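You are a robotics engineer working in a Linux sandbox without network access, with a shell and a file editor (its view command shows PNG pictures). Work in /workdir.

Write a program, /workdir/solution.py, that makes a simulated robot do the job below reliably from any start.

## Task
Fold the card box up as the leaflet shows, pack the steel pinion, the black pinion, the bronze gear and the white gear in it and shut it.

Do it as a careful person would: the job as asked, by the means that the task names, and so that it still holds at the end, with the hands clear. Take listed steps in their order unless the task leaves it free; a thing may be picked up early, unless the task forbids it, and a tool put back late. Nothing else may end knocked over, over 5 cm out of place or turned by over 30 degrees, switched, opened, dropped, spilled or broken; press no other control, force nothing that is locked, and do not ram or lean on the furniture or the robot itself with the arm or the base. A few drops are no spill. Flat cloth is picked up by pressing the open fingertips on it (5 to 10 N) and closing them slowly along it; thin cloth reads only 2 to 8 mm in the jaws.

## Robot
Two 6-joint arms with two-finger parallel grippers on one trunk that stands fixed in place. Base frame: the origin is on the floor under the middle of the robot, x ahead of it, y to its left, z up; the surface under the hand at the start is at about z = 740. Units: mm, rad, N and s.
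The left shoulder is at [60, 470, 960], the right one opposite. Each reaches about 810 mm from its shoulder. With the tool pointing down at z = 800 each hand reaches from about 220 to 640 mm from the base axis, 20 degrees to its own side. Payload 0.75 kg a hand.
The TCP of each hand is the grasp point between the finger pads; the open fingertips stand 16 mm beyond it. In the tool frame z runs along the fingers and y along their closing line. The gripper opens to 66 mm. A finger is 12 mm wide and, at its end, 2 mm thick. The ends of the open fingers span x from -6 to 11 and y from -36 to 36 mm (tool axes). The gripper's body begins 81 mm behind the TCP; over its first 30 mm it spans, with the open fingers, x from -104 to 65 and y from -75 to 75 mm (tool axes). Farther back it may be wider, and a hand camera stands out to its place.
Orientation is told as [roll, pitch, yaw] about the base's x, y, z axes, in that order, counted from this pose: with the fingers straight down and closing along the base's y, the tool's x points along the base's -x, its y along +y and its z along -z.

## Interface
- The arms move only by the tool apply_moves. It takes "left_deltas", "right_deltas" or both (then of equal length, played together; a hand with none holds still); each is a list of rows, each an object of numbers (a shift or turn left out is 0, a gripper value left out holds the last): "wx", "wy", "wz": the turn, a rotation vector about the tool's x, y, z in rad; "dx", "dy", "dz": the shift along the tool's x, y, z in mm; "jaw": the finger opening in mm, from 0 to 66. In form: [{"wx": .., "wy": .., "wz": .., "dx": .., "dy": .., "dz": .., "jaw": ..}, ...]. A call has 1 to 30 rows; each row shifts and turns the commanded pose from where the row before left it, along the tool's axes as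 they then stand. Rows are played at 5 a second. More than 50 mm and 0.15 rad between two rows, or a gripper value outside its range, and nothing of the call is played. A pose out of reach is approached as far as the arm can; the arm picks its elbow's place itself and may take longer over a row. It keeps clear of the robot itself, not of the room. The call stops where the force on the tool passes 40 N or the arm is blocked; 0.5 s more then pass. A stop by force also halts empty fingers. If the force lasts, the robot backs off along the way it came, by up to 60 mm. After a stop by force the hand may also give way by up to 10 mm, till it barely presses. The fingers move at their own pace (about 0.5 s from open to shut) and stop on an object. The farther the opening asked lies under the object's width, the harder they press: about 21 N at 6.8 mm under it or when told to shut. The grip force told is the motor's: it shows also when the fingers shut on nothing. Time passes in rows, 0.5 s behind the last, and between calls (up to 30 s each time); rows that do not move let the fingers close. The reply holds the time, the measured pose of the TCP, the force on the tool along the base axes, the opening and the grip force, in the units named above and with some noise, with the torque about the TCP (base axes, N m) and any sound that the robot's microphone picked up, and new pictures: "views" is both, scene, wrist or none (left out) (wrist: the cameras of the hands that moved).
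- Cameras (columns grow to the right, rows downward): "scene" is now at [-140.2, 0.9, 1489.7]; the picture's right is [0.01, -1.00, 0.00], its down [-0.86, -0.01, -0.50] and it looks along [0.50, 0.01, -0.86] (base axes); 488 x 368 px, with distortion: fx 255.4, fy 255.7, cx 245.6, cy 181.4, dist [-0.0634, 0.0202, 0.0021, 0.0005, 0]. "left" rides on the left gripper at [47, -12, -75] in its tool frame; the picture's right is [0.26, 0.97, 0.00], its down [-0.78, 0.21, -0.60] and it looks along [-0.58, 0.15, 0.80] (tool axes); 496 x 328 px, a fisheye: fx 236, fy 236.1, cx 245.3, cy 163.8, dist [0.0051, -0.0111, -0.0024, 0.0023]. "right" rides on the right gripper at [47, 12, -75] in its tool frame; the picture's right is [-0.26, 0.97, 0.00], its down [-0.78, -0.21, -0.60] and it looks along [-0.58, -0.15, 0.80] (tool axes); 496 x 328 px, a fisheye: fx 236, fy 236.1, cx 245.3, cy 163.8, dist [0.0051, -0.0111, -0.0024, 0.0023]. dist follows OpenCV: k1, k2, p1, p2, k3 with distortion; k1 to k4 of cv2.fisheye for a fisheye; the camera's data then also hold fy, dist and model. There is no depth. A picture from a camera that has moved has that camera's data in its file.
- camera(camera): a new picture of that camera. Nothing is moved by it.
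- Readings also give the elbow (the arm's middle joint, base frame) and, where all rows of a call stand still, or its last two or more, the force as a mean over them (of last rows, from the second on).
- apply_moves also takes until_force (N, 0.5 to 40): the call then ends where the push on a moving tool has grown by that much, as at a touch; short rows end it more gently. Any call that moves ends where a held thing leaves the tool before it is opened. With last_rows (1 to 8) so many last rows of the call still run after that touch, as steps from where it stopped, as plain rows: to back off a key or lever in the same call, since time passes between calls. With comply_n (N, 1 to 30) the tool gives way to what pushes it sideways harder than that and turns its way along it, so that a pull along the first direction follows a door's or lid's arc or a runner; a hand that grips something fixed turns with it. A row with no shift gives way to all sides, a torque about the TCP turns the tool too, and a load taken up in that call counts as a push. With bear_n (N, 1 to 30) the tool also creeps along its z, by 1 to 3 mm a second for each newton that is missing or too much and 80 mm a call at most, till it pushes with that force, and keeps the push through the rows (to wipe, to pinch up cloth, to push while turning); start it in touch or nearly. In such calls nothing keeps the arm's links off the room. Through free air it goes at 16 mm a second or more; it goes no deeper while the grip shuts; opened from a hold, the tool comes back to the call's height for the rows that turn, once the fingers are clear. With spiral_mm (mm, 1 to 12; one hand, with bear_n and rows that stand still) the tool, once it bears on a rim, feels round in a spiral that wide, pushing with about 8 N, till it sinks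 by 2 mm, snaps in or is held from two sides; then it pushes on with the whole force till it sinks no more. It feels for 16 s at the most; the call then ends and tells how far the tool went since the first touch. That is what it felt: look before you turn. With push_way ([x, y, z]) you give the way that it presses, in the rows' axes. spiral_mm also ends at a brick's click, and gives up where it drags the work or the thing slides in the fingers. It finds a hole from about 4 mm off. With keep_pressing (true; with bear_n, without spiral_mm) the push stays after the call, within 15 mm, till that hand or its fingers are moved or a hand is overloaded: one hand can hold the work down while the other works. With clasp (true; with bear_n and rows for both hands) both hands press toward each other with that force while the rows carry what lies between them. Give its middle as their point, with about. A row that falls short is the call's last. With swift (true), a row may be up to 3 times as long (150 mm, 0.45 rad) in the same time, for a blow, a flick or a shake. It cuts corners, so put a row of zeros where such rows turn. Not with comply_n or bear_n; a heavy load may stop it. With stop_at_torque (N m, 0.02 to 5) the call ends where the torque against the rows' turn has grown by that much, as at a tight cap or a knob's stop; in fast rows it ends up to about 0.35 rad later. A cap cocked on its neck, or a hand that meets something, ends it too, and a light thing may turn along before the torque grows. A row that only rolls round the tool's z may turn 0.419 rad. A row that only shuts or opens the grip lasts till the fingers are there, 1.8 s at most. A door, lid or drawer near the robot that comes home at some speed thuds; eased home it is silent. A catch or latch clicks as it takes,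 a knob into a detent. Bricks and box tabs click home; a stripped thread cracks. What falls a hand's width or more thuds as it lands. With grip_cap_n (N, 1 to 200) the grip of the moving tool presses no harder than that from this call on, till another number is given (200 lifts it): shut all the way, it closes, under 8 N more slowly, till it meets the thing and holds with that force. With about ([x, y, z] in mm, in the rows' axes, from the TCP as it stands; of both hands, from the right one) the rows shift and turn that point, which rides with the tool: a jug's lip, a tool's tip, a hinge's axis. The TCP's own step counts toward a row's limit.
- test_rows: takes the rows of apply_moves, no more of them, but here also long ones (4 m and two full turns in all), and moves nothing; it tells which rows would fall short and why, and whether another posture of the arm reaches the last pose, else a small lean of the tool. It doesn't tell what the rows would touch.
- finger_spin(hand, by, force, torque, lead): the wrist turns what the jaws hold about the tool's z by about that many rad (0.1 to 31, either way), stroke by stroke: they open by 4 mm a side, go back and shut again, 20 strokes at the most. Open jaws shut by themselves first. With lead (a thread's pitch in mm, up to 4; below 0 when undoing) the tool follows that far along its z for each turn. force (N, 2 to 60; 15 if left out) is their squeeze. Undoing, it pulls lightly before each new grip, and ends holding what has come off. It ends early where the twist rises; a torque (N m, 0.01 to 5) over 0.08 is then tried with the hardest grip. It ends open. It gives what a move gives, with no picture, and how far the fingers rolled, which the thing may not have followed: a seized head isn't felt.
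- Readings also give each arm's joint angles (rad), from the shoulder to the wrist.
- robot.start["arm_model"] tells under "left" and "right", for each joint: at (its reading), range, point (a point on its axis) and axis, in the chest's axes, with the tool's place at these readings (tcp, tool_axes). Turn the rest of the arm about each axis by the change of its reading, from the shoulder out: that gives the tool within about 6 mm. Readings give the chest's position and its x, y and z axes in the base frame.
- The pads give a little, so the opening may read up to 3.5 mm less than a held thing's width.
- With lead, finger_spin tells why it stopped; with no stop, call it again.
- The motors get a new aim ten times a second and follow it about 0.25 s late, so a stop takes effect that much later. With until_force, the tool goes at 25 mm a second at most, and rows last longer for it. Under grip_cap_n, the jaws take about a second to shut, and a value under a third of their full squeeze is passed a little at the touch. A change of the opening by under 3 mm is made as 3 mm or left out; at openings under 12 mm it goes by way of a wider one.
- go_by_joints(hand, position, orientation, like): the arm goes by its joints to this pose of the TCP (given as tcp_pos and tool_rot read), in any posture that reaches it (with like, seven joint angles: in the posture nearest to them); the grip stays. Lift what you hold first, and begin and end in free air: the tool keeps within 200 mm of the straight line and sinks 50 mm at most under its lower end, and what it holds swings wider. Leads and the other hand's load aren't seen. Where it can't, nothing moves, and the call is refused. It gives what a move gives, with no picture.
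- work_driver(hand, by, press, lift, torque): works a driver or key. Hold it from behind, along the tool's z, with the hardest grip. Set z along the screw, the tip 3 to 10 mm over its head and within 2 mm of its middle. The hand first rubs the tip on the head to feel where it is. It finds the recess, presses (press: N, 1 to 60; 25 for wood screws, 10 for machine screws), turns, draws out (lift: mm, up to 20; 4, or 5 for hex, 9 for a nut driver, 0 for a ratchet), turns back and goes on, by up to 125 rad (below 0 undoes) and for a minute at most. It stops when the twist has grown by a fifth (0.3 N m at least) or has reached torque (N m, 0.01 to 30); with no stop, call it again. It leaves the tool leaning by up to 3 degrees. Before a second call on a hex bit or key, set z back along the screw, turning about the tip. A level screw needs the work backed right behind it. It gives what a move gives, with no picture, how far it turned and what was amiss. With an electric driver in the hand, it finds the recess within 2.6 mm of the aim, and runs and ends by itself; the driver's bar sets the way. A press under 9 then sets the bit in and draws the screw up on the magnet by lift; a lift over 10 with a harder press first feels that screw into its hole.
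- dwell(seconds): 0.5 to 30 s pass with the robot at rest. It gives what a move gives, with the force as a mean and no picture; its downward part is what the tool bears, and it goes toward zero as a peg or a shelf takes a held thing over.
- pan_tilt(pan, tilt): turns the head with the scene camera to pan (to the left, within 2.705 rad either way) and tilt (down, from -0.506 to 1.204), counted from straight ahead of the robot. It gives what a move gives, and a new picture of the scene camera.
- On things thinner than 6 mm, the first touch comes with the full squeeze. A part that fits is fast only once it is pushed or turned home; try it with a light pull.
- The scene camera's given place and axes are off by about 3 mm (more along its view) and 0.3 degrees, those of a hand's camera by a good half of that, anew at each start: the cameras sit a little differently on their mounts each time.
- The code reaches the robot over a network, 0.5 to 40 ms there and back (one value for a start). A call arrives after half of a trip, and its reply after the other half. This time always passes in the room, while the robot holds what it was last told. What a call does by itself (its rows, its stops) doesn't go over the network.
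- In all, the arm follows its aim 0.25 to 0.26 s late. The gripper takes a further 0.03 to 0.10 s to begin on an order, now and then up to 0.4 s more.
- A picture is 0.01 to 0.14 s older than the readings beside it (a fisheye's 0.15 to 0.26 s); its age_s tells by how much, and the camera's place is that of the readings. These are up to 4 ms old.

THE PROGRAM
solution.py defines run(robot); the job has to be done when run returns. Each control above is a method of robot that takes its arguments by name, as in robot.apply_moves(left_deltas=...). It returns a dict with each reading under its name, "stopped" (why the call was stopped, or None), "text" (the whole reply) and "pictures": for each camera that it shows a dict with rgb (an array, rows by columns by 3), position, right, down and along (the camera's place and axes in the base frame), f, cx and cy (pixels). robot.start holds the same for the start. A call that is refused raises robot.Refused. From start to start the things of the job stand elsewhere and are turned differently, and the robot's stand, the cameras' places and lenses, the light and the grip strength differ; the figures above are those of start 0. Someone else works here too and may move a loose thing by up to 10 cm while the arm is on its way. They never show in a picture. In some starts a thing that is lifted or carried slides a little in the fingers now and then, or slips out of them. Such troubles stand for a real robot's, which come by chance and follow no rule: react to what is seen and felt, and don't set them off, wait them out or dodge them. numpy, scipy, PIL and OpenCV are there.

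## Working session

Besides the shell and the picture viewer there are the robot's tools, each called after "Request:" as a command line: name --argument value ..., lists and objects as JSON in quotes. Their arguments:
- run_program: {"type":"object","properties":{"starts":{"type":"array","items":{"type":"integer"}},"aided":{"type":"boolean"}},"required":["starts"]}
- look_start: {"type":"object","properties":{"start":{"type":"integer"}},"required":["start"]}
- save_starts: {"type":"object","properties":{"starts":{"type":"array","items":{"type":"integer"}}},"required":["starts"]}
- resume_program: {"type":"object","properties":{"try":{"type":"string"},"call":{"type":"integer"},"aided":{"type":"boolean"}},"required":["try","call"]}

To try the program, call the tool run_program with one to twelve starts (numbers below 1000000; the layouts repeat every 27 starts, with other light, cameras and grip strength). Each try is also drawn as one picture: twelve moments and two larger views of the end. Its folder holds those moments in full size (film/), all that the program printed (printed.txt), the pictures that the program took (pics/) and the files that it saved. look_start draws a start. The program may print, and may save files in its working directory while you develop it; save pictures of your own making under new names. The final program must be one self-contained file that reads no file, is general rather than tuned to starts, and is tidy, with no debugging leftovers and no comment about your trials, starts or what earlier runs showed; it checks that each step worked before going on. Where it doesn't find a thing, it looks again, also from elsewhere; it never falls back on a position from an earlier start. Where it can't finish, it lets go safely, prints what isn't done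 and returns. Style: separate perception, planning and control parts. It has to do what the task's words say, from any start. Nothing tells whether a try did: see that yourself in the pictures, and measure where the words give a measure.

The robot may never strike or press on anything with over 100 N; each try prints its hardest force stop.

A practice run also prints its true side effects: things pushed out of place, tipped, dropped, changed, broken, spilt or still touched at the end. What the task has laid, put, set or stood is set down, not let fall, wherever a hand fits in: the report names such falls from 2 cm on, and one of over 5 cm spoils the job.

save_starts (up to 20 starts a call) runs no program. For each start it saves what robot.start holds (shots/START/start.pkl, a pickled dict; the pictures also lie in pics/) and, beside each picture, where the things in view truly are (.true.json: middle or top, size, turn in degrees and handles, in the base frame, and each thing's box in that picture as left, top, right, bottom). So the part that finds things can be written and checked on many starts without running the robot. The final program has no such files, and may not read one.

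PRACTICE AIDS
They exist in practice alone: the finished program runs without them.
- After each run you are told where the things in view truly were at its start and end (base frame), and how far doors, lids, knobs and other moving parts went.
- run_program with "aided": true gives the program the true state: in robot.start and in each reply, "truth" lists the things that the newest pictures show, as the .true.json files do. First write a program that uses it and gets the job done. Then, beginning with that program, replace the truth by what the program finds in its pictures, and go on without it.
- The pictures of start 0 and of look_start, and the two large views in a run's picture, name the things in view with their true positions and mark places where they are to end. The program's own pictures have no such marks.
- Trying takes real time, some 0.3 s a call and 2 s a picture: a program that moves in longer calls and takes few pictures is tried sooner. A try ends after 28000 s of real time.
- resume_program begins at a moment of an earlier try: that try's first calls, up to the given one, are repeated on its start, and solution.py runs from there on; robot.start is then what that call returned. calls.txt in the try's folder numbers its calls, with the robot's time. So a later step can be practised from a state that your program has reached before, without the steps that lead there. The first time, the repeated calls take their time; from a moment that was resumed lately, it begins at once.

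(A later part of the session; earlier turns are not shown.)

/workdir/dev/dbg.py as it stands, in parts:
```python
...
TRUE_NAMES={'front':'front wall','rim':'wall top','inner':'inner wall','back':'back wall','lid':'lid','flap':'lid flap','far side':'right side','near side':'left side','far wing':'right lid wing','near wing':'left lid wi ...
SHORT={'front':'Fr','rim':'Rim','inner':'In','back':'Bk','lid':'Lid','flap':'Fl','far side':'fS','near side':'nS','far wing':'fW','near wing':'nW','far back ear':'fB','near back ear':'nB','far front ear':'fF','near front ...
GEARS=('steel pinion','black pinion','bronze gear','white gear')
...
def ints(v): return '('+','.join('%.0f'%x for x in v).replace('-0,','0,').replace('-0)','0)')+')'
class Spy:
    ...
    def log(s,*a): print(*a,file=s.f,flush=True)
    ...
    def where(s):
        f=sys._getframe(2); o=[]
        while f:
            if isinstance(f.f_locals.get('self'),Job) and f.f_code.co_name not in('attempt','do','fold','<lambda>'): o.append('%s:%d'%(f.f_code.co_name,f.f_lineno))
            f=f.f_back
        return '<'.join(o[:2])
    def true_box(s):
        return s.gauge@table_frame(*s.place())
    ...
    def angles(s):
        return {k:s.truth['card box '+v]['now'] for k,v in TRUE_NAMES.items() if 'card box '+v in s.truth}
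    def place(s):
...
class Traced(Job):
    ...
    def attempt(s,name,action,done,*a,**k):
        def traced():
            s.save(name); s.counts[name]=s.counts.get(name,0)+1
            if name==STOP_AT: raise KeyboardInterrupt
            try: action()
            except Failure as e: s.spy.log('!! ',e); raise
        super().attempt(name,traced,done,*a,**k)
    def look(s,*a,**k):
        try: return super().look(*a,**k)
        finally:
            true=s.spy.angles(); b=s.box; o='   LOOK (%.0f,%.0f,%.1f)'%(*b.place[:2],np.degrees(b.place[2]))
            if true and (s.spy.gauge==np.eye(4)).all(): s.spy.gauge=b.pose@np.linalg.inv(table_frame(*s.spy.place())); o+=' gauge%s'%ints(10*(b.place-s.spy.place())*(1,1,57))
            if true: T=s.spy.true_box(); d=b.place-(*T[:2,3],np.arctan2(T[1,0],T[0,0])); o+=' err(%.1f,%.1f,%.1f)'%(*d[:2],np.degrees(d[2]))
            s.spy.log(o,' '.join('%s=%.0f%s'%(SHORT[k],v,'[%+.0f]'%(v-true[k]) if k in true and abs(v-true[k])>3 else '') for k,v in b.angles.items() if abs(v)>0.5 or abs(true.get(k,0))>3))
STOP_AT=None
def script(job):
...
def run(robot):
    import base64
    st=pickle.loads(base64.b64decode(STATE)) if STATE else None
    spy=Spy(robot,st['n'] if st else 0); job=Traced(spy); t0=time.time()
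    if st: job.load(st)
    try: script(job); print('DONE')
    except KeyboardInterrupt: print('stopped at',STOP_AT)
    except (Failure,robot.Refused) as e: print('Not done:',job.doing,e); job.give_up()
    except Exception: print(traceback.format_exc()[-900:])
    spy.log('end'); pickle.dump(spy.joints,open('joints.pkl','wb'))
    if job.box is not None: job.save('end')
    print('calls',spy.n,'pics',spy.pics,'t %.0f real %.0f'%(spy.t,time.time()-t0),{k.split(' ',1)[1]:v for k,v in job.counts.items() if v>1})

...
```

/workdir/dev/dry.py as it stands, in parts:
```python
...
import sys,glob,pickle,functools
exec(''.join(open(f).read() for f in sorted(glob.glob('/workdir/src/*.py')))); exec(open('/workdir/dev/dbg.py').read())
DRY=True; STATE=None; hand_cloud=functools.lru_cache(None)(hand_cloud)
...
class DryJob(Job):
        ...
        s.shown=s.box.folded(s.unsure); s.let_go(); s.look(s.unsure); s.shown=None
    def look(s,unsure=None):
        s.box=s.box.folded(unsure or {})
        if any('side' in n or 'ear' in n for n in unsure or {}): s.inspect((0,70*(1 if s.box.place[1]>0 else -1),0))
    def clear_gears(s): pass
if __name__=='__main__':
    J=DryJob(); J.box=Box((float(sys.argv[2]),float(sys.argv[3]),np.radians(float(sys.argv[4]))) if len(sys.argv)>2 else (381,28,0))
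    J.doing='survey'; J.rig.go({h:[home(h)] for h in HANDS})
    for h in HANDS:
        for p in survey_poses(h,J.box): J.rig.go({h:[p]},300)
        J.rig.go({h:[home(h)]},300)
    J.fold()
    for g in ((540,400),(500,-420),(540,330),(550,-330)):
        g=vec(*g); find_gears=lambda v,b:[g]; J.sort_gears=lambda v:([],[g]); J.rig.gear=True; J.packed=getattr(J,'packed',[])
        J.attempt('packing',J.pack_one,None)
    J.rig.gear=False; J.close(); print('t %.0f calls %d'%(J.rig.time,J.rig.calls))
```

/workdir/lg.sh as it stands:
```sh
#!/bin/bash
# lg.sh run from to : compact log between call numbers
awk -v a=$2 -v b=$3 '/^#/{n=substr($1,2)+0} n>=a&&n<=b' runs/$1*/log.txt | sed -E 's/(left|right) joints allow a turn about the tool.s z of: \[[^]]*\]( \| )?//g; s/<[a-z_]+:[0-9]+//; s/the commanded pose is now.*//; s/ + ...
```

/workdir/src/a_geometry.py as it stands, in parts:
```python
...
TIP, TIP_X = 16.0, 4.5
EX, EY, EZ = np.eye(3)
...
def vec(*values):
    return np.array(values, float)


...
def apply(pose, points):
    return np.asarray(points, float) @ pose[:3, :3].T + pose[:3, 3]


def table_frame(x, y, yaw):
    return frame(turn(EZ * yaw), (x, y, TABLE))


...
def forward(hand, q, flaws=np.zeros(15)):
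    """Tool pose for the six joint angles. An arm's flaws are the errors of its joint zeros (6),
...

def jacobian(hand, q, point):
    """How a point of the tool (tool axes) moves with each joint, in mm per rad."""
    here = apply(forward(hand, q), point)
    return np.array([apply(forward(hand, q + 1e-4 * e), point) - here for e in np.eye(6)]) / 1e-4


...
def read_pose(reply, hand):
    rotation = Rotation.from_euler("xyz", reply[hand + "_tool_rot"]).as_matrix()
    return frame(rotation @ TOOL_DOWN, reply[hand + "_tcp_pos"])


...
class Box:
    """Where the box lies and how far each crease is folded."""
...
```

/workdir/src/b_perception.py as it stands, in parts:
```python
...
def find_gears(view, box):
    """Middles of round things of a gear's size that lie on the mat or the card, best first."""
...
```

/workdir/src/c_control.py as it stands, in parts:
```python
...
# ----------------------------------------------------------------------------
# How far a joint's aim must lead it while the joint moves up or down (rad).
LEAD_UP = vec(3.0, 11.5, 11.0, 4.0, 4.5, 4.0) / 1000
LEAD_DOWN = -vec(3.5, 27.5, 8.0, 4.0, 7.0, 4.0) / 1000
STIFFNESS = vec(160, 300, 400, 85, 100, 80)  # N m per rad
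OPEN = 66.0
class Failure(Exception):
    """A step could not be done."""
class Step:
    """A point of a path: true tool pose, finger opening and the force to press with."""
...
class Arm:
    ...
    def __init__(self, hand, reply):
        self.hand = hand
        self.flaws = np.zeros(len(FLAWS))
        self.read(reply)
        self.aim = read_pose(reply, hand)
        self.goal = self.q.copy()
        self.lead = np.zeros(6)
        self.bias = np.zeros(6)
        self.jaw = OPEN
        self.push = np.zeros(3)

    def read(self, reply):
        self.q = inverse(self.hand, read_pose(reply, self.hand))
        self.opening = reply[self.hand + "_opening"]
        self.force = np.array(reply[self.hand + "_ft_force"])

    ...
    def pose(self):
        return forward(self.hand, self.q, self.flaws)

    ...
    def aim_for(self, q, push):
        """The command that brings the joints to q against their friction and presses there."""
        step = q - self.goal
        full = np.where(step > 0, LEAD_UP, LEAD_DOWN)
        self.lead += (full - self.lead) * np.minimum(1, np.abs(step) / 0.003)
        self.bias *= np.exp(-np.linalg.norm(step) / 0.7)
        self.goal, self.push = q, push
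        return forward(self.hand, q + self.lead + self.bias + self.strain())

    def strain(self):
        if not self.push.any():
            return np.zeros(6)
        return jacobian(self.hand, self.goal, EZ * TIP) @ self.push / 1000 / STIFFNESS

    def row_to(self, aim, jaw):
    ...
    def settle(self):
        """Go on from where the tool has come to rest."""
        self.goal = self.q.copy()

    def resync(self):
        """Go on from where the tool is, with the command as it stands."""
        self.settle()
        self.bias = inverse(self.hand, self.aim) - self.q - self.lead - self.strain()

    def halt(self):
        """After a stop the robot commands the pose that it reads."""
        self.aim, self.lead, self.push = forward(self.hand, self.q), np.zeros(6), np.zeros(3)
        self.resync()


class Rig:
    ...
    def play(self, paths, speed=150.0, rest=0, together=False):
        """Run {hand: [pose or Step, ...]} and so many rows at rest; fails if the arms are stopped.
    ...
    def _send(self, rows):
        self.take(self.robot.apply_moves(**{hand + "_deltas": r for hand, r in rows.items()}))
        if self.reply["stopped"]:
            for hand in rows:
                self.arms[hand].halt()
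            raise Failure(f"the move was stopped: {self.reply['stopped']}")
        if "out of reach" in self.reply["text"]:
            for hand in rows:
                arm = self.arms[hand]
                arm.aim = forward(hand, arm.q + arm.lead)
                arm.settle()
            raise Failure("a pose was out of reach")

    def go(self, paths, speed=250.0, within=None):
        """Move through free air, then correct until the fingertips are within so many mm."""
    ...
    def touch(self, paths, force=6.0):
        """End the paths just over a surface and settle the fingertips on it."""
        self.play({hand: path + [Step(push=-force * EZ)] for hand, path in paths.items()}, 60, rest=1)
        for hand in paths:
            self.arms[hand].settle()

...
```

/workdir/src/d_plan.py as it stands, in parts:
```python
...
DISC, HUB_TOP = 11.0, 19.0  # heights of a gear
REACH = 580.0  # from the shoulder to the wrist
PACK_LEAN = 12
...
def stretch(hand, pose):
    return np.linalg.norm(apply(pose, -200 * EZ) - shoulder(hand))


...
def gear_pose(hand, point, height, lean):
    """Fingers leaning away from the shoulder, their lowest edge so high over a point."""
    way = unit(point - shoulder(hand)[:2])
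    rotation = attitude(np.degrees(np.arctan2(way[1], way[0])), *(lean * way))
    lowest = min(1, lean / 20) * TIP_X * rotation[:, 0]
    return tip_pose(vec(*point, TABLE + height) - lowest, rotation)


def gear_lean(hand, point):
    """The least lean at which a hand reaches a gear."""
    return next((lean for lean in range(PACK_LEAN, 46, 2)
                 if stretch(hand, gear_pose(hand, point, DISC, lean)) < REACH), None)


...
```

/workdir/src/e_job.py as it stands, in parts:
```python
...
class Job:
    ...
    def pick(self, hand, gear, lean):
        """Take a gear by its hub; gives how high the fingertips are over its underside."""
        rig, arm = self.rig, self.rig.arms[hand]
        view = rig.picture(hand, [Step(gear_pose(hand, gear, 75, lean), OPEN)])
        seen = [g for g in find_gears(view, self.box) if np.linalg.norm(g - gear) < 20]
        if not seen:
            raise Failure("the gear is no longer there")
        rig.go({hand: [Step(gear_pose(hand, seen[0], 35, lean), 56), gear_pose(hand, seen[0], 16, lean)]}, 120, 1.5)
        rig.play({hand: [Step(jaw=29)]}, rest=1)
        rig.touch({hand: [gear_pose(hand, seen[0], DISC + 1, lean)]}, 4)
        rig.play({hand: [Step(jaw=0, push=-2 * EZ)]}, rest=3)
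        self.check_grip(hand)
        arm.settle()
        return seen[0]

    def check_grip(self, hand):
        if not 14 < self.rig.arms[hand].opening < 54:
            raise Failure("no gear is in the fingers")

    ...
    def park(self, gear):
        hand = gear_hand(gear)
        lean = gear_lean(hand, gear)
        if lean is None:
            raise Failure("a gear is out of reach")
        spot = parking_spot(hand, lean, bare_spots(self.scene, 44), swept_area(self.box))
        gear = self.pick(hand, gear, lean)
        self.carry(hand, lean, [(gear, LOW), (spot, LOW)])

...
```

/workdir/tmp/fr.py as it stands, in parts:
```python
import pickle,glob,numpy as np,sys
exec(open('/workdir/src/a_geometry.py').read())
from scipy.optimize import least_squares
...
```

View /workdir/tmp/m.png

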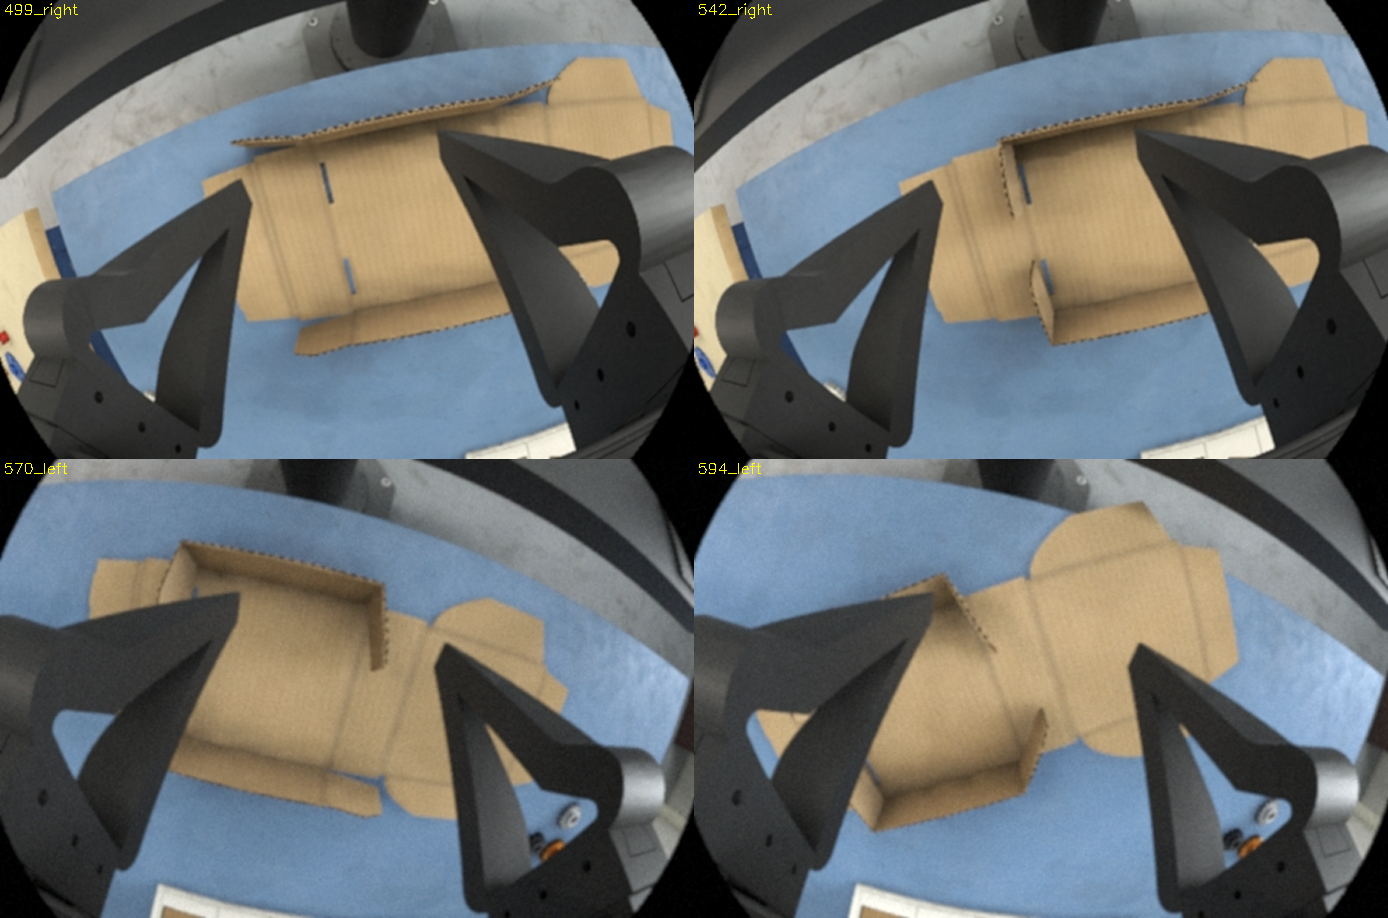

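```bash
cd /workdir && python3 - <<'EOF'
p='/workdir/src/c_control.py'; s=open(p).read()
a=s.index("# How far a joint's aim"); b=s.index("STIFFNESS =")
s=s[:a]+'''# How far a joint's aim must lead it: against friction (rad), and against the arm's weight
# (rad for each m of the hand's lever).
FRICTION = vec(2.6, 19.0, 7.6, 2.0, 3.3, 2.8) / 1000
SAG = vec(0, 45, 14, 75, 25, 0) / 1000
'''+s[b:]
s=s.replace('''        self.aim = read_pose(reply, hand)
        self.goal = self.q.copy()
        self.lead = np.zeros(6)
        self.bias = np.zeros(6)
        self.jaw = OPEN
        self.push = np.zeros(3)
''','''        self.goal = self.q.copy()
        self.lead = np.zeros(6)
        self.bias = np.zeros(6)
        self.jaw = OPEN
        self.push = np.zeros(3)
        self.aim = forward(hand, self.q + 0.8 * self.strain())
''')
s=s.replace('''        full = np.where(step > 0, LEAD_UP, LEAD_DOWN)
        self.lead += (full - self.lead)''','''        self.lead += (np.sign(step) * FRICTION - self.lead)''')
s=s.replace('''        if not self.push.any():
            return np.zeros(6)
        return jacobian(self.hand, self.goal, EZ * TIP) @ self.push / 1000 / STIFFNESS
''','''        """How far the joints give under the arm's weight and the push."""
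        tip, hand = jacobian(self.hand, self.goal, (TIP * EZ, -110 * EZ)).transpose(1, 0, 2) / 1000
        return tip @ self.push / STIFFNESS + SAG * hand[:, 2]
''')
s=s.replace('''        self.aim, self.lead, self.push = forward(self.hand, self.q), np.zeros(6), np.zeros(3)
        self.resync()
''','''        self.settle()
        self.aim, self.push, self.bias = forward(self.hand, self.q), np.zeros(3), np.zeros(6)
        self.lead = -self.strain()
''')
s=s.replace('''                arm.aim = forward(hand, arm.q + arm.lead)
                arm.settle()
''','''                arm.settle()
                arm.aim = forward(hand, arm.q + arm.lead + arm.strain())
''')
open(p,'w').write(s)
p='/workdir/src/a_geometry.py'; s=open(p).read()
s=s.replace('''def jacobian(hand, q, point):
    """How a point of the tool (tool axes) moves with each joint, in mm per rad."""
    here = apply(forward(hand, q), point)
    return np.array([apply(forward(hand, q + 1e-4 * e), point) - here for e in np.eye(6)]) / 1e-4''','''def jacobian(hand, q, points):
    """How points of the tool (tool axes) move with each joint, in mm per rad."""
    here = apply(forward(hand, q), points)
    return np.array([apply(forward(hand, q + 1e-4 * e), points) - here for e in np.eye(6)]) / 1e-4''')
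open(p,'w').write(s)

p='/workdir/src/d_plan.py'; s=open(p).read()
s=s.replace('''    return next((lean for lean in range(PACK_LEAN, 46, 2)
                 if stretch(hand, gear_pose(hand, point, DISC, lean)) < REACH), None)
''','''    for lean in range(PACK_LEAN, 47, 2):
        if stretch(hand, gear_pose(hand, point, DISC, lean)) < REACH - 10 + max(0, lean - 30):
            return lean
    raise Failure("a gear is out of reach")
''')
open(p,'w').write(s)
p='/workdir/src/e_job.py'; s=open(p).read()
s=s.replace('''        if lean is None:
            raise Failure("a gear is out of reach")
''','')
a=s.index("        seen = [g for g in find_gears(view"); b=s.index("    def check_grip")
s=s[:a]+'''        seen = [other for other in find_gears(view, self.box) if np.linalg.norm(other - gear) < 14]
        if not seen:
            raise Failure("the gear is no longer there")
        gear = gear + (seen[0] - gear) * np.interp(lean, (20, 34), (0.6, 0.1))
        rig.go({hand: [Step(gear_pose(hand, gear, 35, lean), 56), gear_pose(hand, gear, 17, lean)]}, 120, 2)
        rig.play({hand: [Step(jaw=31)]}, rest=1)
        rig.touch({hand: [gear_pose(hand, gear, DISC + 1, lean)]}, 4)
        rig.play({hand: [Step(jaw=0, push=-2 * EZ)]}, rest=3)
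        self.check_grip(hand)
        arm.settle()
        return gear

'''+s[b:]
open(p,'w').write(s)

p='/workdir/dev/dbg.py'; s=open(p).read()
a=s.index("    def look(s,*a,**k):"); b=s.index("STOP_AT=None")
s=s[:a]+'''    def look(s,unsure=None):
        before=s.box; shots=[]; pic=s.rig.picture; err=None
        s.rig.picture=lambda *a,**k:(shots.append(pic(*a,**k)),seen.update({n:s.spy.truth[n] for n in s.spy.fresh}),shots[-1])[2]; seen={}
        try: super().look(unsure)
        except Failure as e: err=e
        finally: del s.rig.picture
        true=s.spy.angles(); fresh={k:v for k,v in true.items() if 'card box '+TRUE_NAMES[k] in seen}; b=s.box; o='   LOOK (%.0f,%.0f,%.1f)'%(*b.place[:2],np.degrees(b.place[2])); place=None
        if true:
            if (s.spy.gauge==np.eye(4)).all(): s.spy.gauge=b.pose@np.linalg.inv(table_frame(*s.spy.place())); o+=' gauge%s'%ints(10*(b.place-s.spy.place())*(1,1,57))
            T=s.spy.true_box(); place=vec(*T[:2,3],np.arctan2(T[1,0],T[0,0])); d=b.place-place; o+=' err(%.1f,%.1f,%.1f)'%(*d[:2],np.degrees(d[2]))
        s.spy.log(o,' '.join('%s=%.0f%s'%(SHORT[k],v,'[%+.0f%s]'%(v-true[k],'' if k in fresh else '?') if k in true and abs(v-true[k])>3 else '') for k,v in b.angles.items() if abs(v)>0.5 or abs(true.get(k,0))>3),err or '')
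        gears={g:apply(s.spy.gauge,s.spy.truth[g]['centre']) for g in GEARS if g in s.spy.truth}
        pickle.dump(dict(views=[{k:v for k,v in x.__dict__.items() if k in('pose','focal','centre','dist','fisheye','rgb','name','q','given')} for x in shots],gains=s.rig.gains,before=(before.place,before.angles),unsure=unsure,place=place,true=true,fresh=list(fresh),gears=gears,doing=s.doing),open('look_%03d.pkl'%s.spy.n,'wb'))
        if USE_TRUTH: s.box=Box(place if np.abs(d*(1,1,100)).max()>3 else b.place,{**before.angles,**(unsure or {}),**fresh})
        elif err: raise err
USE_TRUTH=False
'''+s[b:]
s=s.replace("            if name==STOP_AT: raise KeyboardInterrupt\n","            if name==STOP_AT or s.counts[name]>(MOST+5 if 'gears' in name else MOST): raise KeyboardInterrupt\n").replace("STOP_AT=None","STOP_AT=None; MOST=3").replace("print('stopped at',STOP_AT)","print('stopped at',job.doing)")
open(p,'w').write(s)
EOF
echo "USE_TRUTH=True" > dev/truth.py; python3 dev/dry.py zzz | tail -2; ./build.py dev/truth.py
```

```text
shutting the lid t 836 calls 312
t 886 calls 330
```

Request:
run_program --starts '[0,5,11,20]' --aided true

```text
start 0: the program ran to its end; ended at 743 s after 363 calls; force stops 1, the hardest at 40 N; side effects: none; picture: runs/057_start0/film.png
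truly, at the start (base frame, mm): card box middle [381.0, 28.0, 741.0], turned 0.0 degrees; steel pinion middle [606.0, 103.0, 749.0], turned -39.0 degrees; card box inside top [381.0, 29.0, 743.0], turned 0.0 degrees; black pinion middle [591.0, 231.0, 749.0], turned 88.0 degrees; bronze gear middle [583.0, 299.0, 749.0], turned -73.0 degrees; white gear middle [583.0, -101.0, 749.0], turned 9.0 degrees; card box front wall middle [380.0, -81.0, 741.0], turned to -0.0 degrees (shut 90.0, open 0.0); card box wall top middle [380.0, -110.0, 741.0], turned to -0.0 degrees (shut 90.0, open 0.0); card box inner wall middle [380.0, -140.0, 741.0], turned to -0.0 degrees (shut 90.0, open 0.0); card box left front ear middle [272.0, -79.0, 741.0], turned to -0.0 degrees (shut 90.0, open 0.0); card box left side middle [273.0, 29.0, 741.0], turned to -0.0 degrees (shut 90.0, open 0.0); card box right front ear middle [488.0, -81.0, 741.0], turned to -0.0 degrees (shut 90.0, open 0.0); card box lid middle [383.0, 239.0, 741.0], turned to 0.0 degrees (shut 90.0, open 0.0); card box back wall middle [382.0, 136.0, 741.0], turned to -0.0 degrees (shut 90.0, open 0.0); card box right side middle [489.0, 27.0, 741.0], turned to -0.0 degrees (shut 90.0, open 0.0); card box left lid wing middle [285.0, 243.0, 741.0], turned to 0.0 degrees (shut 90.0, open 0.0)
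truly, at the end (base frame, mm): card box middle [387.0, 32.0, 742.0], turned 1.0 degrees; steel pinion middle [559.0, 421.0, 749.0], turned -19.0 degrees; card box inside top [387.0, 34.0, 743.0], turned 1.0 degrees; black pinion middle [501.0, 496.0, 749.0], turned 115.0 degrees; bronze gear middle [563.0, 490.0, 749.0], turned -50.0 degrees; white gear middle [567.0, -475.0, 749.0], turned -20.0 degrees; card box lid flap middle [382.0, 341.0, 742.0], turned to 0.2 degrees (shut 90.0, open 0.0); card box left lid wing middle [286.0, 245.0, 742.0], turned to 0.2 degrees (shut 90.0, open 0.0); card box lid middle [384.0, 243.0, 741.0], turned to 0.0 degrees (shut 90.0, open 0.0); card box right lid wing middle [481.0, 248.0, 742.0], turned to 0.1 degrees (shut 90.0, open 0.0); card box back wall middle [385.0, 140.0, 742.0], turned to -0.1 degrees (shut 90.0, open 0.0); card box left back ear middle [324.0, 110.0, 775.0], turned to 87.3 degrees (shut 90.0, open 0.0); card box inner wall middle [389.0, -97.0, 809.0], turned to 23.5 degrees (shut 90.0, open 0.0)
truly, parts that move: card box front wall turns from 90 (shut) to 0 (open) degrees: -0 at the start, -0.1 to 98.4 on the way, 42.9 at the end; card box wall top turns from 90 (shut) to 0 (open) degrees: -0 at the start, -0.1 to 31.4 on the way, 13.3 at the end; card box inner wall turns from 90 (shut) to 0 (open) degrees: -0 at the start, -0 to 44 on the way, 23.5 at the end; card box left front ear turns from 90 (shut) to 0 (open) degrees: -0 at the start, -4.1 to 147.8 on the way, 87.1 at the end; card box left side turns from 90 (shut) to 0 (open) degrees: -0 at the start, -0 to 136.6 on the way, 73 at the end; card box right front ear turns from 90 (shut) to 0 (open) degrees: -0 at the start, -23.8 to 147.4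 on the way, 86.4 at the end; card box lid turns from 90 (shut) to 0 (open) degrees: 0 at the start, -0.2 to 0.1 on the way, 0 at the end; card box back wall turns from 90 (shut) to 0 (open) degrees: -0 at the start, -0.1 to 0.2 on the way, -0.1 at the end
setting the gears aside: the gear is no longer there
setting the gears aside: the left arm cannot reach [447. 341. 795.]
rolling the inner wall over: the move was stopped: stopped in row 18 (right hand): the force on the tool passed its limit at 40 N (the readings are from after the stop); the commanded pose is now the measured one
stopped at pressing the tabs home
calls 363 pics 52 t 743 real 576 {'the gears aside': 6, 'the tabs home': 4}

start 5: the program ran to its end; ended at 245 s after 141 calls; force stops 0; side effects: none; picture: runs/057_start5/film.png
truly, at the start (base frame, mm): card box middle [311.0, -100.0, 741.0], turned -23.0 degrees; steel pinion middle [533.0, 129.0, 749.0], turned 155.0 degrees; card box inside top [312.0, -99.0, 743.0], turned -23.0 degrees; black pinion middle [576.0, -1.0, 749.0], turned -48.0 degrees; bronze gear middle [578.0, -96.0, 749.0], turned 164.0 degrees; white gear middle [574.0, -184.0, 749.0], turned -124.0 degrees; card box right front ear middle [368.0, -242.0, 741.0], turned to -0.0 degrees (shut 90.0, open 0.0); card box left lid wing middle [306.0, 135.0, 741.0], turned to 0.0 degrees (shut 90.0, open 0.0); card box lid middle [394.0, 94.0, 741.0], turned to 0.0 degrees (shut 90.0, open 0.0); card box right side middle [411.0, -143.0, 741.0], turned to -0.0 degrees (shut 90.0, open 0.0); card box front wall middle [269.0, -200.0, 741.0], turned to -0.0 degrees (shut 90.0, open 0.0); card box wall top middle [257.0, -227.0, 741.0], turned to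 -0.0 degrees (shut 90.0, open 0.0); card box left back ear middle [254.0, 41.0, 741.0], turned to 0.0 degrees (shut 90.0, open 0.0); card box back wall middle [354.0, -1.0, 741.0], turned to -0.0 degrees (shut 90.0, open 0.0); card box inner wall middle [245.0, -255.0, 741.0], turned to -0.0 degrees (shut 90.0, open 0.0); card box lid flap middle [433.0, 184.0, 741.0], turned to 0.0 degrees (shut 90.0, open 0.0)
truly, at the end (base frame, mm): card box middle [311.0, -100.0, 741.0], turned -23.0 degrees; steel pinion middle [559.0, 485.0, 749.0], turned -166.0 degrees; card box inside top [312.0, -99.0, 743.0], turned -23.0 degrees; black pinion middle [575.0, -5.0, 749.0], turned -35.0 degrees; bronze gear middle [562.0, -423.0, 749.0], turned 135.0 degrees; white gear middle [550.0, -491.0, 749.0], turned -156.0 degrees; card box inner wall middle [245.0, -255.0, 741.0], turned to -0.0 degrees (shut 90.0, open 0.0); card box right front ear middle [368.0, -242.0, 741.0], turned to -0.0 degrees (shut 90.0, open 0.0); card box wall top middle [257.0, -227.0, 741.0], turned to -0.0 degrees (shut 90.0, open 0.0); card box front wall middle [269.0, -200.0, 741.0], turned to -0.0 degrees (shut 90.0, open 0.0); card box lid flap middle [433.0, 184.0, 741.0], turned to 0.0 degrees (shut 90.0, open 0.0); card box left lid wing middle [306.0, 135.0, 741.0], turned to 0.0 degrees (shut 90.0, open 0.0); card box right side middle [411.0, -143.0, 741.0], turned to -0.0 degrees (shut 90.0, open 0.0)
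truly, parts that move: card box right front ear turns from 90 (shut) to 0 (open) degrees: -0 at the start, -0 to -0 on the way, -0 at the end; card box left lid wing turns from 90 (shut) to 0 (open) degrees: 0 at the start, 0 to 0 on the way, 0 at the end; card box lid turns from 90 (shut) to 0 (open) degrees: 0 at the start, 0 to 0 on the way, 0 at the end; card box right side turns from 90 (shut) to 0 (open) degrees: -0 at the start, -0 to -0 on the way, -0 at the end; card box front wall turns from 90 (shut) to 0 (open) degrees: -0 at the start, -0 to -0 on the way, -0 at the end; card box wall top turns from 90 (shut) to 0 (open) degrees: -0 at the start, -0 to -0 on the way, -0 at the end; card box left back ear turns from 90 (shut) to 0 (open) degrees: 0 at the start, 0 to 0 on the way, 0 at the end; card box back wall turns from 90 (shut) to 0 (open) degrees: -0 at the start, -0 to -0 on the way, -0 at the end
setting the gears aside: the left arm cannot reach [532. 259. 795.]
setting the gears aside: the left arm cannot reach [531. 260. 795.]
setting the gears aside: the right arm cannot reach [ 496. -424.  795.]
setting the gears aside: the right arm cannot reach [ 496. -424.  795.]
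setting the gears aside: the right arm cannot reach [ 496. -424.  795.]
stopped at setting the gears aside
calls 141 pics 39 t 245 real 196 {'the gears aside': 9}

start 11: the program ran to its end; ended at 734 s after 353 calls; force stops 1, the hardest at 40 N; side effects: none; picture: runs/057_start11/film.png
truly, at the start (base frame, mm): card box middle [342.0, -103.0, 741.0], turned 9.0 degrees; steel pinion middle [508.0, 215.0, 749.0], turned -77.0 degrees; card box inside top [342.0, -101.0, 743.0], turned 9.0 degrees; black pinion middle [473.0, 148.0, 749.0], turned -107.0 degrees; bronze gear middle [500.0, -1.0, 749.0], turned -25.0 degrees; white gear middle [521.0, -77.0, 749.0], turned 4.0 degrees; card box lid middle [308.0, 105.0, 741.0], turned to 0.0 degrees (shut 90.0, open 0.0); card box lid flap middle [291.0, 202.0, 741.0], turned to 0.0 degrees (shut 90.0, open 0.0); card box right lid wing middle [403.0, 125.0, 741.0], turned to 0.0 degrees (shut 90.0, open 0.0); card box left side middle [235.0, -121.0, 741.0], turned to -0.0 degrees (shut 90.0, open 0.0); card box left lid wing middle [211.0, 93.0, 741.0], turned to 0.0 degrees (shut 90.0, open 0.0); card box back wall middle [324.0, 4.0, 741.0], turned to -0.0 degrees (shut 90.0, open 0.0); card box left back ear middle [218.0, -15.0, 741.0], turned to 0.0 degrees (shut 90.0, open 0.0); card box right back ear middle [431.0, 21.0, 741.0], turned to 0.0 degrees (shut 90.0, open 0.0); card box left front ear middle [253.0, -227.0, 741.0], turned to -0.0 degrees (shut 90.0, open 0.0); card box front wall middle [360.0, -210.0, 741.0], turned to -0.0 degrees (shut 90.0, open 0.0)
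truly, at the end (base frame, mm): card box middle [377.0, 25.0, 742.0], turned -1.0 degrees; steel pinion middle [560.0, 484.0, 749.0], turned -45.0 degrees; card box inside top [377.0, 27.0, 743.0], turned -1.0 degrees; black pinion middle [505.0, 477.0, 749.0], turned -67.0 degrees; bronze gear middle [558.0, 427.0, 749.0], turned 16.0 degrees; white gear middle [561.0, -497.0, 749.0], turned -39.0 degrees; card box lid flap middle [383.0, 335.0, 742.0], turned to 0.2 degrees (shut 90.0, open 0.0); card box left lid wing middle [284.0, 242.0, 742.0], turned to 0.2 degrees (shut 90.0, open 0.0); card box lid middle [381.0, 236.0, 741.0], turned to 0.0 degrees (shut 90.0, open 0.0); card box right lid wing middle [479.0, 238.0, 742.0], turned to 0.2 degrees (shut 90.0, open 0.0); card box back wall middle [379.0, 133.0, 741.0], turned to -0.0 degrees (shut 90.0, open 0.0); card box left back ear middle [319.0, 106.0, 775.0], turned to 87.2 degrees (shut 90.0, open 0.0); card box inner wall middle [375.0, -103.0, 810.0], turned to 23.9 degrees (shut 90.0, open 0.0)
truly, parts that move: card box lid turns from 90 (shut) to 0 (open) degrees: 0 at the start, -0.4 to 0 on the way, 0 at the end; card box lid flap turns from 90 (shut) to 0 (open) degrees: 0 at the start, 0 to 0.2 on the way, 0.2 at the end; card box right lid wing turns from 90 (shut) to 0 (open) degrees: 0 at the start, 0 to 0.2 on the way, 0.2 at the end; card box left side turns from 90 (shut) to 0 (open) degrees: -0 at the start, -0 to 146.3 on the way, 74.4 at the end; card box left lid wing turns from 90 (shut) to 0 (open) degrees: 0 at the start, 0 to 0.3 on the way, 0.2 at the end; card box back wall turns from 90 (shut) to 0 (open) degrees: -0 at the start, -0.1 to 0.3 on the way, -0 at the end; card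 box left back ear turns from 90 (shut) to 0 (open) degrees: 0 at the start, -27.7 to 148.5 on the way, 87.2 at the end; card box right back ear turns from 90 (shut) to 0 (open) degrees: 0 at the start, -26.5 to 148.2 on the way, 86.9 at the end
rolling the inner wall over: the move was stopped: stopped in row 18 (right hand): the force on the tool passed its limit at 40 N (the readings are from after the stop); the commanded pose is now the measured one
stopped at pressing the tabs home
calls 353 pics 49 t 734 real 573 {'the gears aside': 4, 'the tabs home': 4}

start 20: the program ran to its end; ended at 809 s after 402 calls; force stops 1, the hardest at 40 N; side effects: none; picture: runs/057_start20/film.png
truly, at the start (base frame, mm): card box middle [339.0, -81.0, 741.0], turned 1.0 degrees; steel pinion middle [497.0, 198.0, 749.0], turned 14.0 degrees; card box inside top [339.0, -79.0, 743.0], turned 1.0 degrees; black pinion middle [498.0, 93.0, 749.0], turned -64.0 degrees; bronze gear middle [505.0, -22.0, 749.0], turned -8.0 degrees; white gear middle [534.0, -116.0, 749.0], turned -58.0 degrees; card box lid flap middle [334.0, 229.0, 741.0], turned to 0.0 degrees (shut 90.0, open 0.0); card box lid middle [336.0, 131.0, 741.0], turned to 0.0 degrees (shut 90.0, open 0.0); card box right lid wing middle [433.0, 136.0, 741.0], turned to 0.0 degrees (shut 90.0, open 0.0); card box left lid wing middle [238.0, 132.0, 741.0], turned to 0.0 degrees (shut 90.0, open 0.0); card box front wall middle [341.0, -189.0, 741.0], turned to -0.0 degrees (shut 90.0, open 0.0); card box back wall middle [337.0, 28.0, 741.0], turned to -0.0 degrees (shut 90.0, open 0.0); card box wall top middle [341.0, -219.0, 741.0], turned to -0.0 degrees (shut 90.0, open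 0.0); card box right back ear middle [445.0, 29.0, 741.0], turned to 0.0 degrees (shut 90.0, open 0.0); card box left side middle [231.0, -82.0, 741.0], turned to -0.0 degrees (shut 90.0, open 0.0); card box right side middle [447.0, -79.0, 741.0], turned to -0.0 degrees (shut 90.0, open 0.0)
truly, at the end (base frame, mm): card box middle [374.0, 26.0, 742.0], turned -1.0 degrees; steel pinion middle [560.0, 486.0, 749.0], turned 47.0 degrees; card box inside top [374.0, 28.0, 743.0], turned -1.0 degrees; black pinion middle [505.0, 490.0, 749.0], turned -19.0 degrees; bronze gear middle [497.0, -483.0, 749.0], turned -53.0 degrees; white gear middle [564.0, -490.0, 749.0], turned -105.0 degrees; card box lid flap middle [380.0, 336.0, 742.0], turned to 0.1 degrees (shut 90.0, open 0.0); card box left lid wing middle [281.0, 243.0, 742.0], turned to 0.2 degrees (shut 90.0, open 0.0); card box lid middle [378.0, 237.0, 741.0], turned to 0.0 degrees (shut 90.0, open 0.0); card box right lid wing middle [476.0, 239.0, 742.0], turned to 0.1 degrees (shut 90.0, open 0.0); card box inner wall middle [372.0, -105.0, 808.0], turned to 22.2 degrees (shut 90.0, open 0.0); card box back wall middle [376.0, 134.0, 742.0], turned to -0.0 degrees (shut 90.0, open 0.0); card box left back ear middle [316.0, 107.0, 775.0], turned to 86.9 degrees (shut 90.0, open 0.0)
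truly, parts that move: card box lid flap turns from 90 (shut) to 0 (open) degrees: 0 at the start, 0 to 0.2 on the way, 0.1 at the end; card box lid turns from 90 (shut) to 0 (open) degrees: 0 at the start, -0.3 to 0.1 on the way, 0 at the end; card box right lid wing turns from 90 (shut) to 0 (open) degrees: 0 at the start, 0 to 0.2 on the way, 0.1 at the end; card box left lid wing turns from 90 (shut) to 0 (open) degrees: 0 at the start, 0 to 0.3 on the way, 0.2 at the end; card box front wall turns from 90 (shut) to 0 (open) degrees: -0 at the start, -0.1 to 95.9 on the way, 42 at the end; card box back wall turns from 90 (shut) to 0 (open) degrees: -0 at the start, -0.1 to 0.3 on the way, -0 at the end; card box wall top turns from 90 (shut) to 0 (open) degrees: -0 at the start, -0.1 to 29.1 on the way, 11.9 at the end; card box right back ear turns from 90 (shut) to 0 (open) degrees: 0 at the start, -24.5 to 146.7 on the way, 85.8 at the end
setting the gears aside: no gear is in the fingers
folding the near side up: the finger slipped off the edge
rolling the inner wall over: the move was stopped: stopped in row 18 (right hand): the force on the tool passed its limit at 40 N (the readings are from after the stop); the commanded pose is now the measured one
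stopped at pressing the tabs home
calls 402 pics 53 t 809 real 622 {'the near side up': 2, 'the gears aside': 5, 'the tabs home': 4}
```

```bash
cd /workdir; grep -h "LOOK\|^==\|^!!" runs/057_start0/log.txt | sed -n '14,60p' | cut -c1-170; ./lg.sh 057_start0 305 345 | grep -v "pry:"; cat dev/e5.py
```

```text
   LOOK (380,25,-0.7) err(-0.0,-0.0,-0.0)  
== 109 t185 setting the gears aside
   LOOK (380,25,-0.6) err(-0.0,-0.0,-0.0)  
   LOOK (407,43,0.4) err(-0.9,0.6,0.0)  
   LOOK (413,53,6.2) err(-0.0,0.8,0.8) Fl=1 nS=78 nW=1 nB=-1 nF=-1 
== 170 t306 folding the far side up
   LOOK (359,-70,0.5) err(-0.3,0.2,0.1) nS=80 nF=-1 
   LOOK (368,-73,-0.0) err(0.4,0.1,0.6) Fl=1 fS=83 fB=-9 fF=-9 nS=78 nW=1 nB=-1 nF=-1 
== 210 t398 folding the front ears in
   LOOK (376,-47,-0.2) err(-0.0,0.4,0.4) Fl=1 fS=83 fB=-9 fF=-9 nS=79 nB=-1 nF=-1 
   LOOK (379,-48,-0.5) err(-0.2,-0.1,0.1) Fl=1 fS=84 fB=-9 fF=83[-3] nS=79 nW=1 nB=-1 nF=83[-4] 
== 247 t495 folding the back ears in
   LOOK (377,38,-0.3) err(-1.3,0.3,0.3) Fr=1 fS=83 fB=-9 fF=86 nS=80 nF=87 
   LOOK (378,41,-0.3) err(-0.2,0.1,0.3) Fr=1 In=1 fS=78 fB=86 fF=85 nS=75 nW=1 nB=86 nF=87[+3] 
== 285 t594 raising the front wall
   LOOK (383,34,0.1) err(0.4,0.7,0.7) Fr=48[-3?] Rim=13[+12?] In=13[-10] fS=78 fB=86 fF=85 nS=75 nB=88 nF=83[-4?] 
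== 322 t659 rolling the inner wall over
!!  the move was stopped: stopped in row 18 (right hand): the force on the tool passed its limit at 40 N (the readings are from after the stop); the commanded pose is now
   LOOK (387,32,0.9) err(1.5,0.5,0.5) Fr=38[-16?] Rim=65[+52?] In=96[+72?] fS=77 fW=-1 fB=86 fF=84 nS=76 nB=88 nF=83[-4?] 
== 332 t686 pressing the tabs home
   LOOK (387,30,1.0) err(1.4,0.0,0.7) Fr=89[+46?] Rim=84[+71?] In=96[+72] fS=77 fW=-1 fB=86 fF=84 nS=76 nB=87 nF=83[-4?] 
== 342 t705 pressing the tabs home
   LOOK (387,30,1.0) err(1.5,0.0,0.7) Fr=89[+46?] Rim=84[+71?] In=96[+72] Lid=1 fS=77 fW=-1 fB=86 fF=84 nS=76 nB=87 nF=83[-4?] 
== 352 t723 pressing the tabs home
   LOOK (387,29,1.1) err(1.5,0.2,0.7) Fr=89[+47?] Rim=84[+71?] In=96[+72] Lid=1 fS=77 fW=-1 fB=86 fF=84 nS=76 nB=87 nF=83[-4?] 
== 363 t743 pressing the tabs home
== 363 t743 end
#313 raise_front:1284  R(-1,-180,19) e(1,0,-1) F(2,2,2) j40
#314 raise_front:1285  R(-1,-137,49) e(1,-2,-4) F(-2,-4,-8) j40 Fr=16 Rim=7 In=33
#315 raise_front:1286  R(0,-31,98) e(3,0,2) F(-9,-13,1) j40 Fr=93 Rim=9 In=36 fF=106 nF=102
#316 raise_front:1287 dwell L(-5,18,5) e(0,0,0) F(-2,4,22) j0 R(0,-30,98) e(2,0,2) F(-6,-9,2) j40 fF=107
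#317 raise_front:1288  R(-2,-100,136) e(1,3,-2) F(0,0,-6) j40 Fr=52 Rim=1 In=23 fF=87 nF=87
#318 let_go:1062  R(-2,-100,136) e(1,3,-1) F(0,-1,-6) j54
#319 let_go:1064  R(-78,-552,171) e(-2,2,1) F(9,0,-0) j66
#320 let_go:1062  L(-8,18,5) e(0,-3,1) F(-8,9,7) j14 box(385,35,0,0)
#321 let_go:1064  L(-89,486,171) e(0,0,1) F(10,3,0) j66
   LOOK (383,34,0.1) err(0.4,0.7,0.7) Fr=48[-3?] Rim=13[+12?] In=13[-10] fS=78 fB=86 fF=85 nS=75 nB=88 nF=83[-4?]
== 322 t659 rolling the inner wall over
#323 hold:1050  L(-3,23,12) e(-3,3,-4) F(-2,3,4) j0 box(384,36,0,0)
#324 hold:1052  L(-3,23,5) e(-2,1,-2) F(-6,9,12) j0 box(385,35,0,0)
#325 hold:1053  L(-3,23,5) e(0,0,-0) F(-1,3,24) j0
#326 roll_front:1300  R(-1,-172,57) e(-1,2,1) F(-8,-7,3) j66
#327 roll_front:1301  R(0,-81,54) e(1,-5,43) F(5,3,5) j65 Fr=98 Rim=31 In=43 fS=75 nS=74 fF=136 nF=128 stopped in row 18 (right hand): the force on the tool passed its limit at 40 N (the rea
!!  the move was stopped: stopped in row 18 (right hand): the force on the tool passed its limit at 40 N (the readings are from after the stop);
#328 let_go:1062  R(0,-80,54) e(1,0,0) F(4,3,3) j65 fF=132
#329 let_go:1064  R(-89,-550,170) e(-6,2,0) F(10,-2,-1) j66 Fr=55 Rim=13 In=24 fF=86 nF=87
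#330 let_go:1062  L(4,16,18) e(8,-8,13) F(2,-3,-7) j14 box(387,34,1,0)
#331 let_go:1064  L(-84,483,175) e(-1,-6,5) F(11,1,0) j66
   LOOK (387,32,0.9) err(1.5,0.5,0.5) Fr=38[-16?] Rim=65[+52?] In=96[+72?] fS=77 fW=-1 fB=86 fF=84 nS=76 nB=88 nF=83[-4?]
== 332 t686 pressing the tabs home
#333 seat_tabs:1319  R(4,-73,75) e(2,4,9) F(-1,-2,3) j20
#334 seat_tabs:1319  R(4,-78,67) e(1,0,1) F(-13,-16,1) j20
#335 seat_tabs:1320  R(1,-81,51) e(-1,-3,-9) F(-11,-12,2) j20
#336 seat_tabs:1322  R(-1,-86,40) e(-2,-5,-12) F(-1,0,3) j20
#337 seat_tabs:1322  R(-3,-88,32) e(-4,-7,-20) F(-5,-6,2) j20
#338 seat_tabs:1322  R(-5,-90,26) e(-6,-9,-26) F(3,4,3) j20 Fr=52
#339 seat_tabs:1322  R(-6,-93,18) e(-7,-12,-33) F(-8,-10,4) j20 Fr=36
#340 let_go:1062  R(-5,-90,26) e(-6,-11,-26) F(3,4,-6) j33 box(387,33,1,0) Fr=43
#341 let_go:1064  R(-96,-545,170) e(-7,4,-0) F(3,0,-6) j66
   LOOK (387,30,1.0) err(1.4,0.0,0.7) Fr=89[+46?] Rim=84[+71?] In=96[+72] fS=77 fW=-1 fB=86 fF=84 nS=76 nB=87 nF=83[-4?]
== 342 t705 pressing the tabs home
#343 seat_tabs:1319  R(4,-75,77) e(1,3,11) F(3,3,4) j20
#344 seat_tabs:1319  R(3,-77,67) e(0,1,1) F(-12,-14,1) j20
#345 seat_tabs:1320  R(1,-79,55) e(-1,-1,-5) F(3,3,4) j20
def script(F):
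    rig=F.rig
    box=F.box
    def fingers(front, bend, radius, lean, force, drag=0, back=0.0):
        wall = box.folded({"front": front, "rim": min(90,bend *0.58), "inner": bend-min(90,bend *0.58)}).panel_frames()["inner"]
        point = apply(wall, (0, -141.4 - radius, -back))
        return at(box, point, attitude(0, -5, lean), EY, OPEN, force * wall[:3, 2] - drag*wall[:3,1])
    r=28
    rig.go({"right": [fingers(45, 15, 90, 22, 0, 0,15), fingers(45, 15, r, 22, 0, 0,15)], 'left':[Step(push=-27*EZ)]})
    for poses in (((52, 23, r, 22, 0), (70, 28, r, 22, 3), (88, 32, r, 24, 5), (92, 48, r, 26, 8), (92, 62, r, 26, 8),
                   (88, 76, r, 26, 8), (84, 90, r, 24, 8), (83, 104, r, 22, 8), (85, 118, r, 20, 9,2), (88, 132, r, 16, 9,4)),
                  ((90, 142, r+4, 16, 8,5), (90, 144, 38, 16, 6,5),(90, 144, 49, 10, 5,5))):
        rig.play({"right": [fingers(*pose) for pose in poses]}, 50, rest=1)
        F.note("rolled", "right", EY)
    F.mark('low')
    rig.arms['right'].resync()
    y,z=F.tip('right',EY)[1:]
    for dy,f,up in ((4,12,2),(8,20,4),(12,26,4),(17,28,4),(22,28,4),(24,28,0)):
        rig.play({'right':[at(box,(0,y-dy,z),attitude(0,-5,max(-3,8-dy)),EY,OPEN,-f*EY+up*EZ)],'left':[Step(push=box.pose[:3,:3]@(min(f-8,15)*EY-27*EZ))]},50,rest=1); F.note('push',"right", EY)
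    F.mark('pushed')
    rig.play({"right": [fingers(90,180,44,-3,0),fingers(90,160,44,5,0),fingers(90,140,44,16,0)],'left':[Step(push=-20*EZ)]}, 30, rest=1); F.note('back','right',EY)
    rig.play({"right": [at(box,(0,-30,70),attitude(0,-5,20),EY,OPEN),at(box,(0,-50,120),attitude(0,-5,20),EY,OPEN)]})
    F.look(); F.mark('rolled')
```

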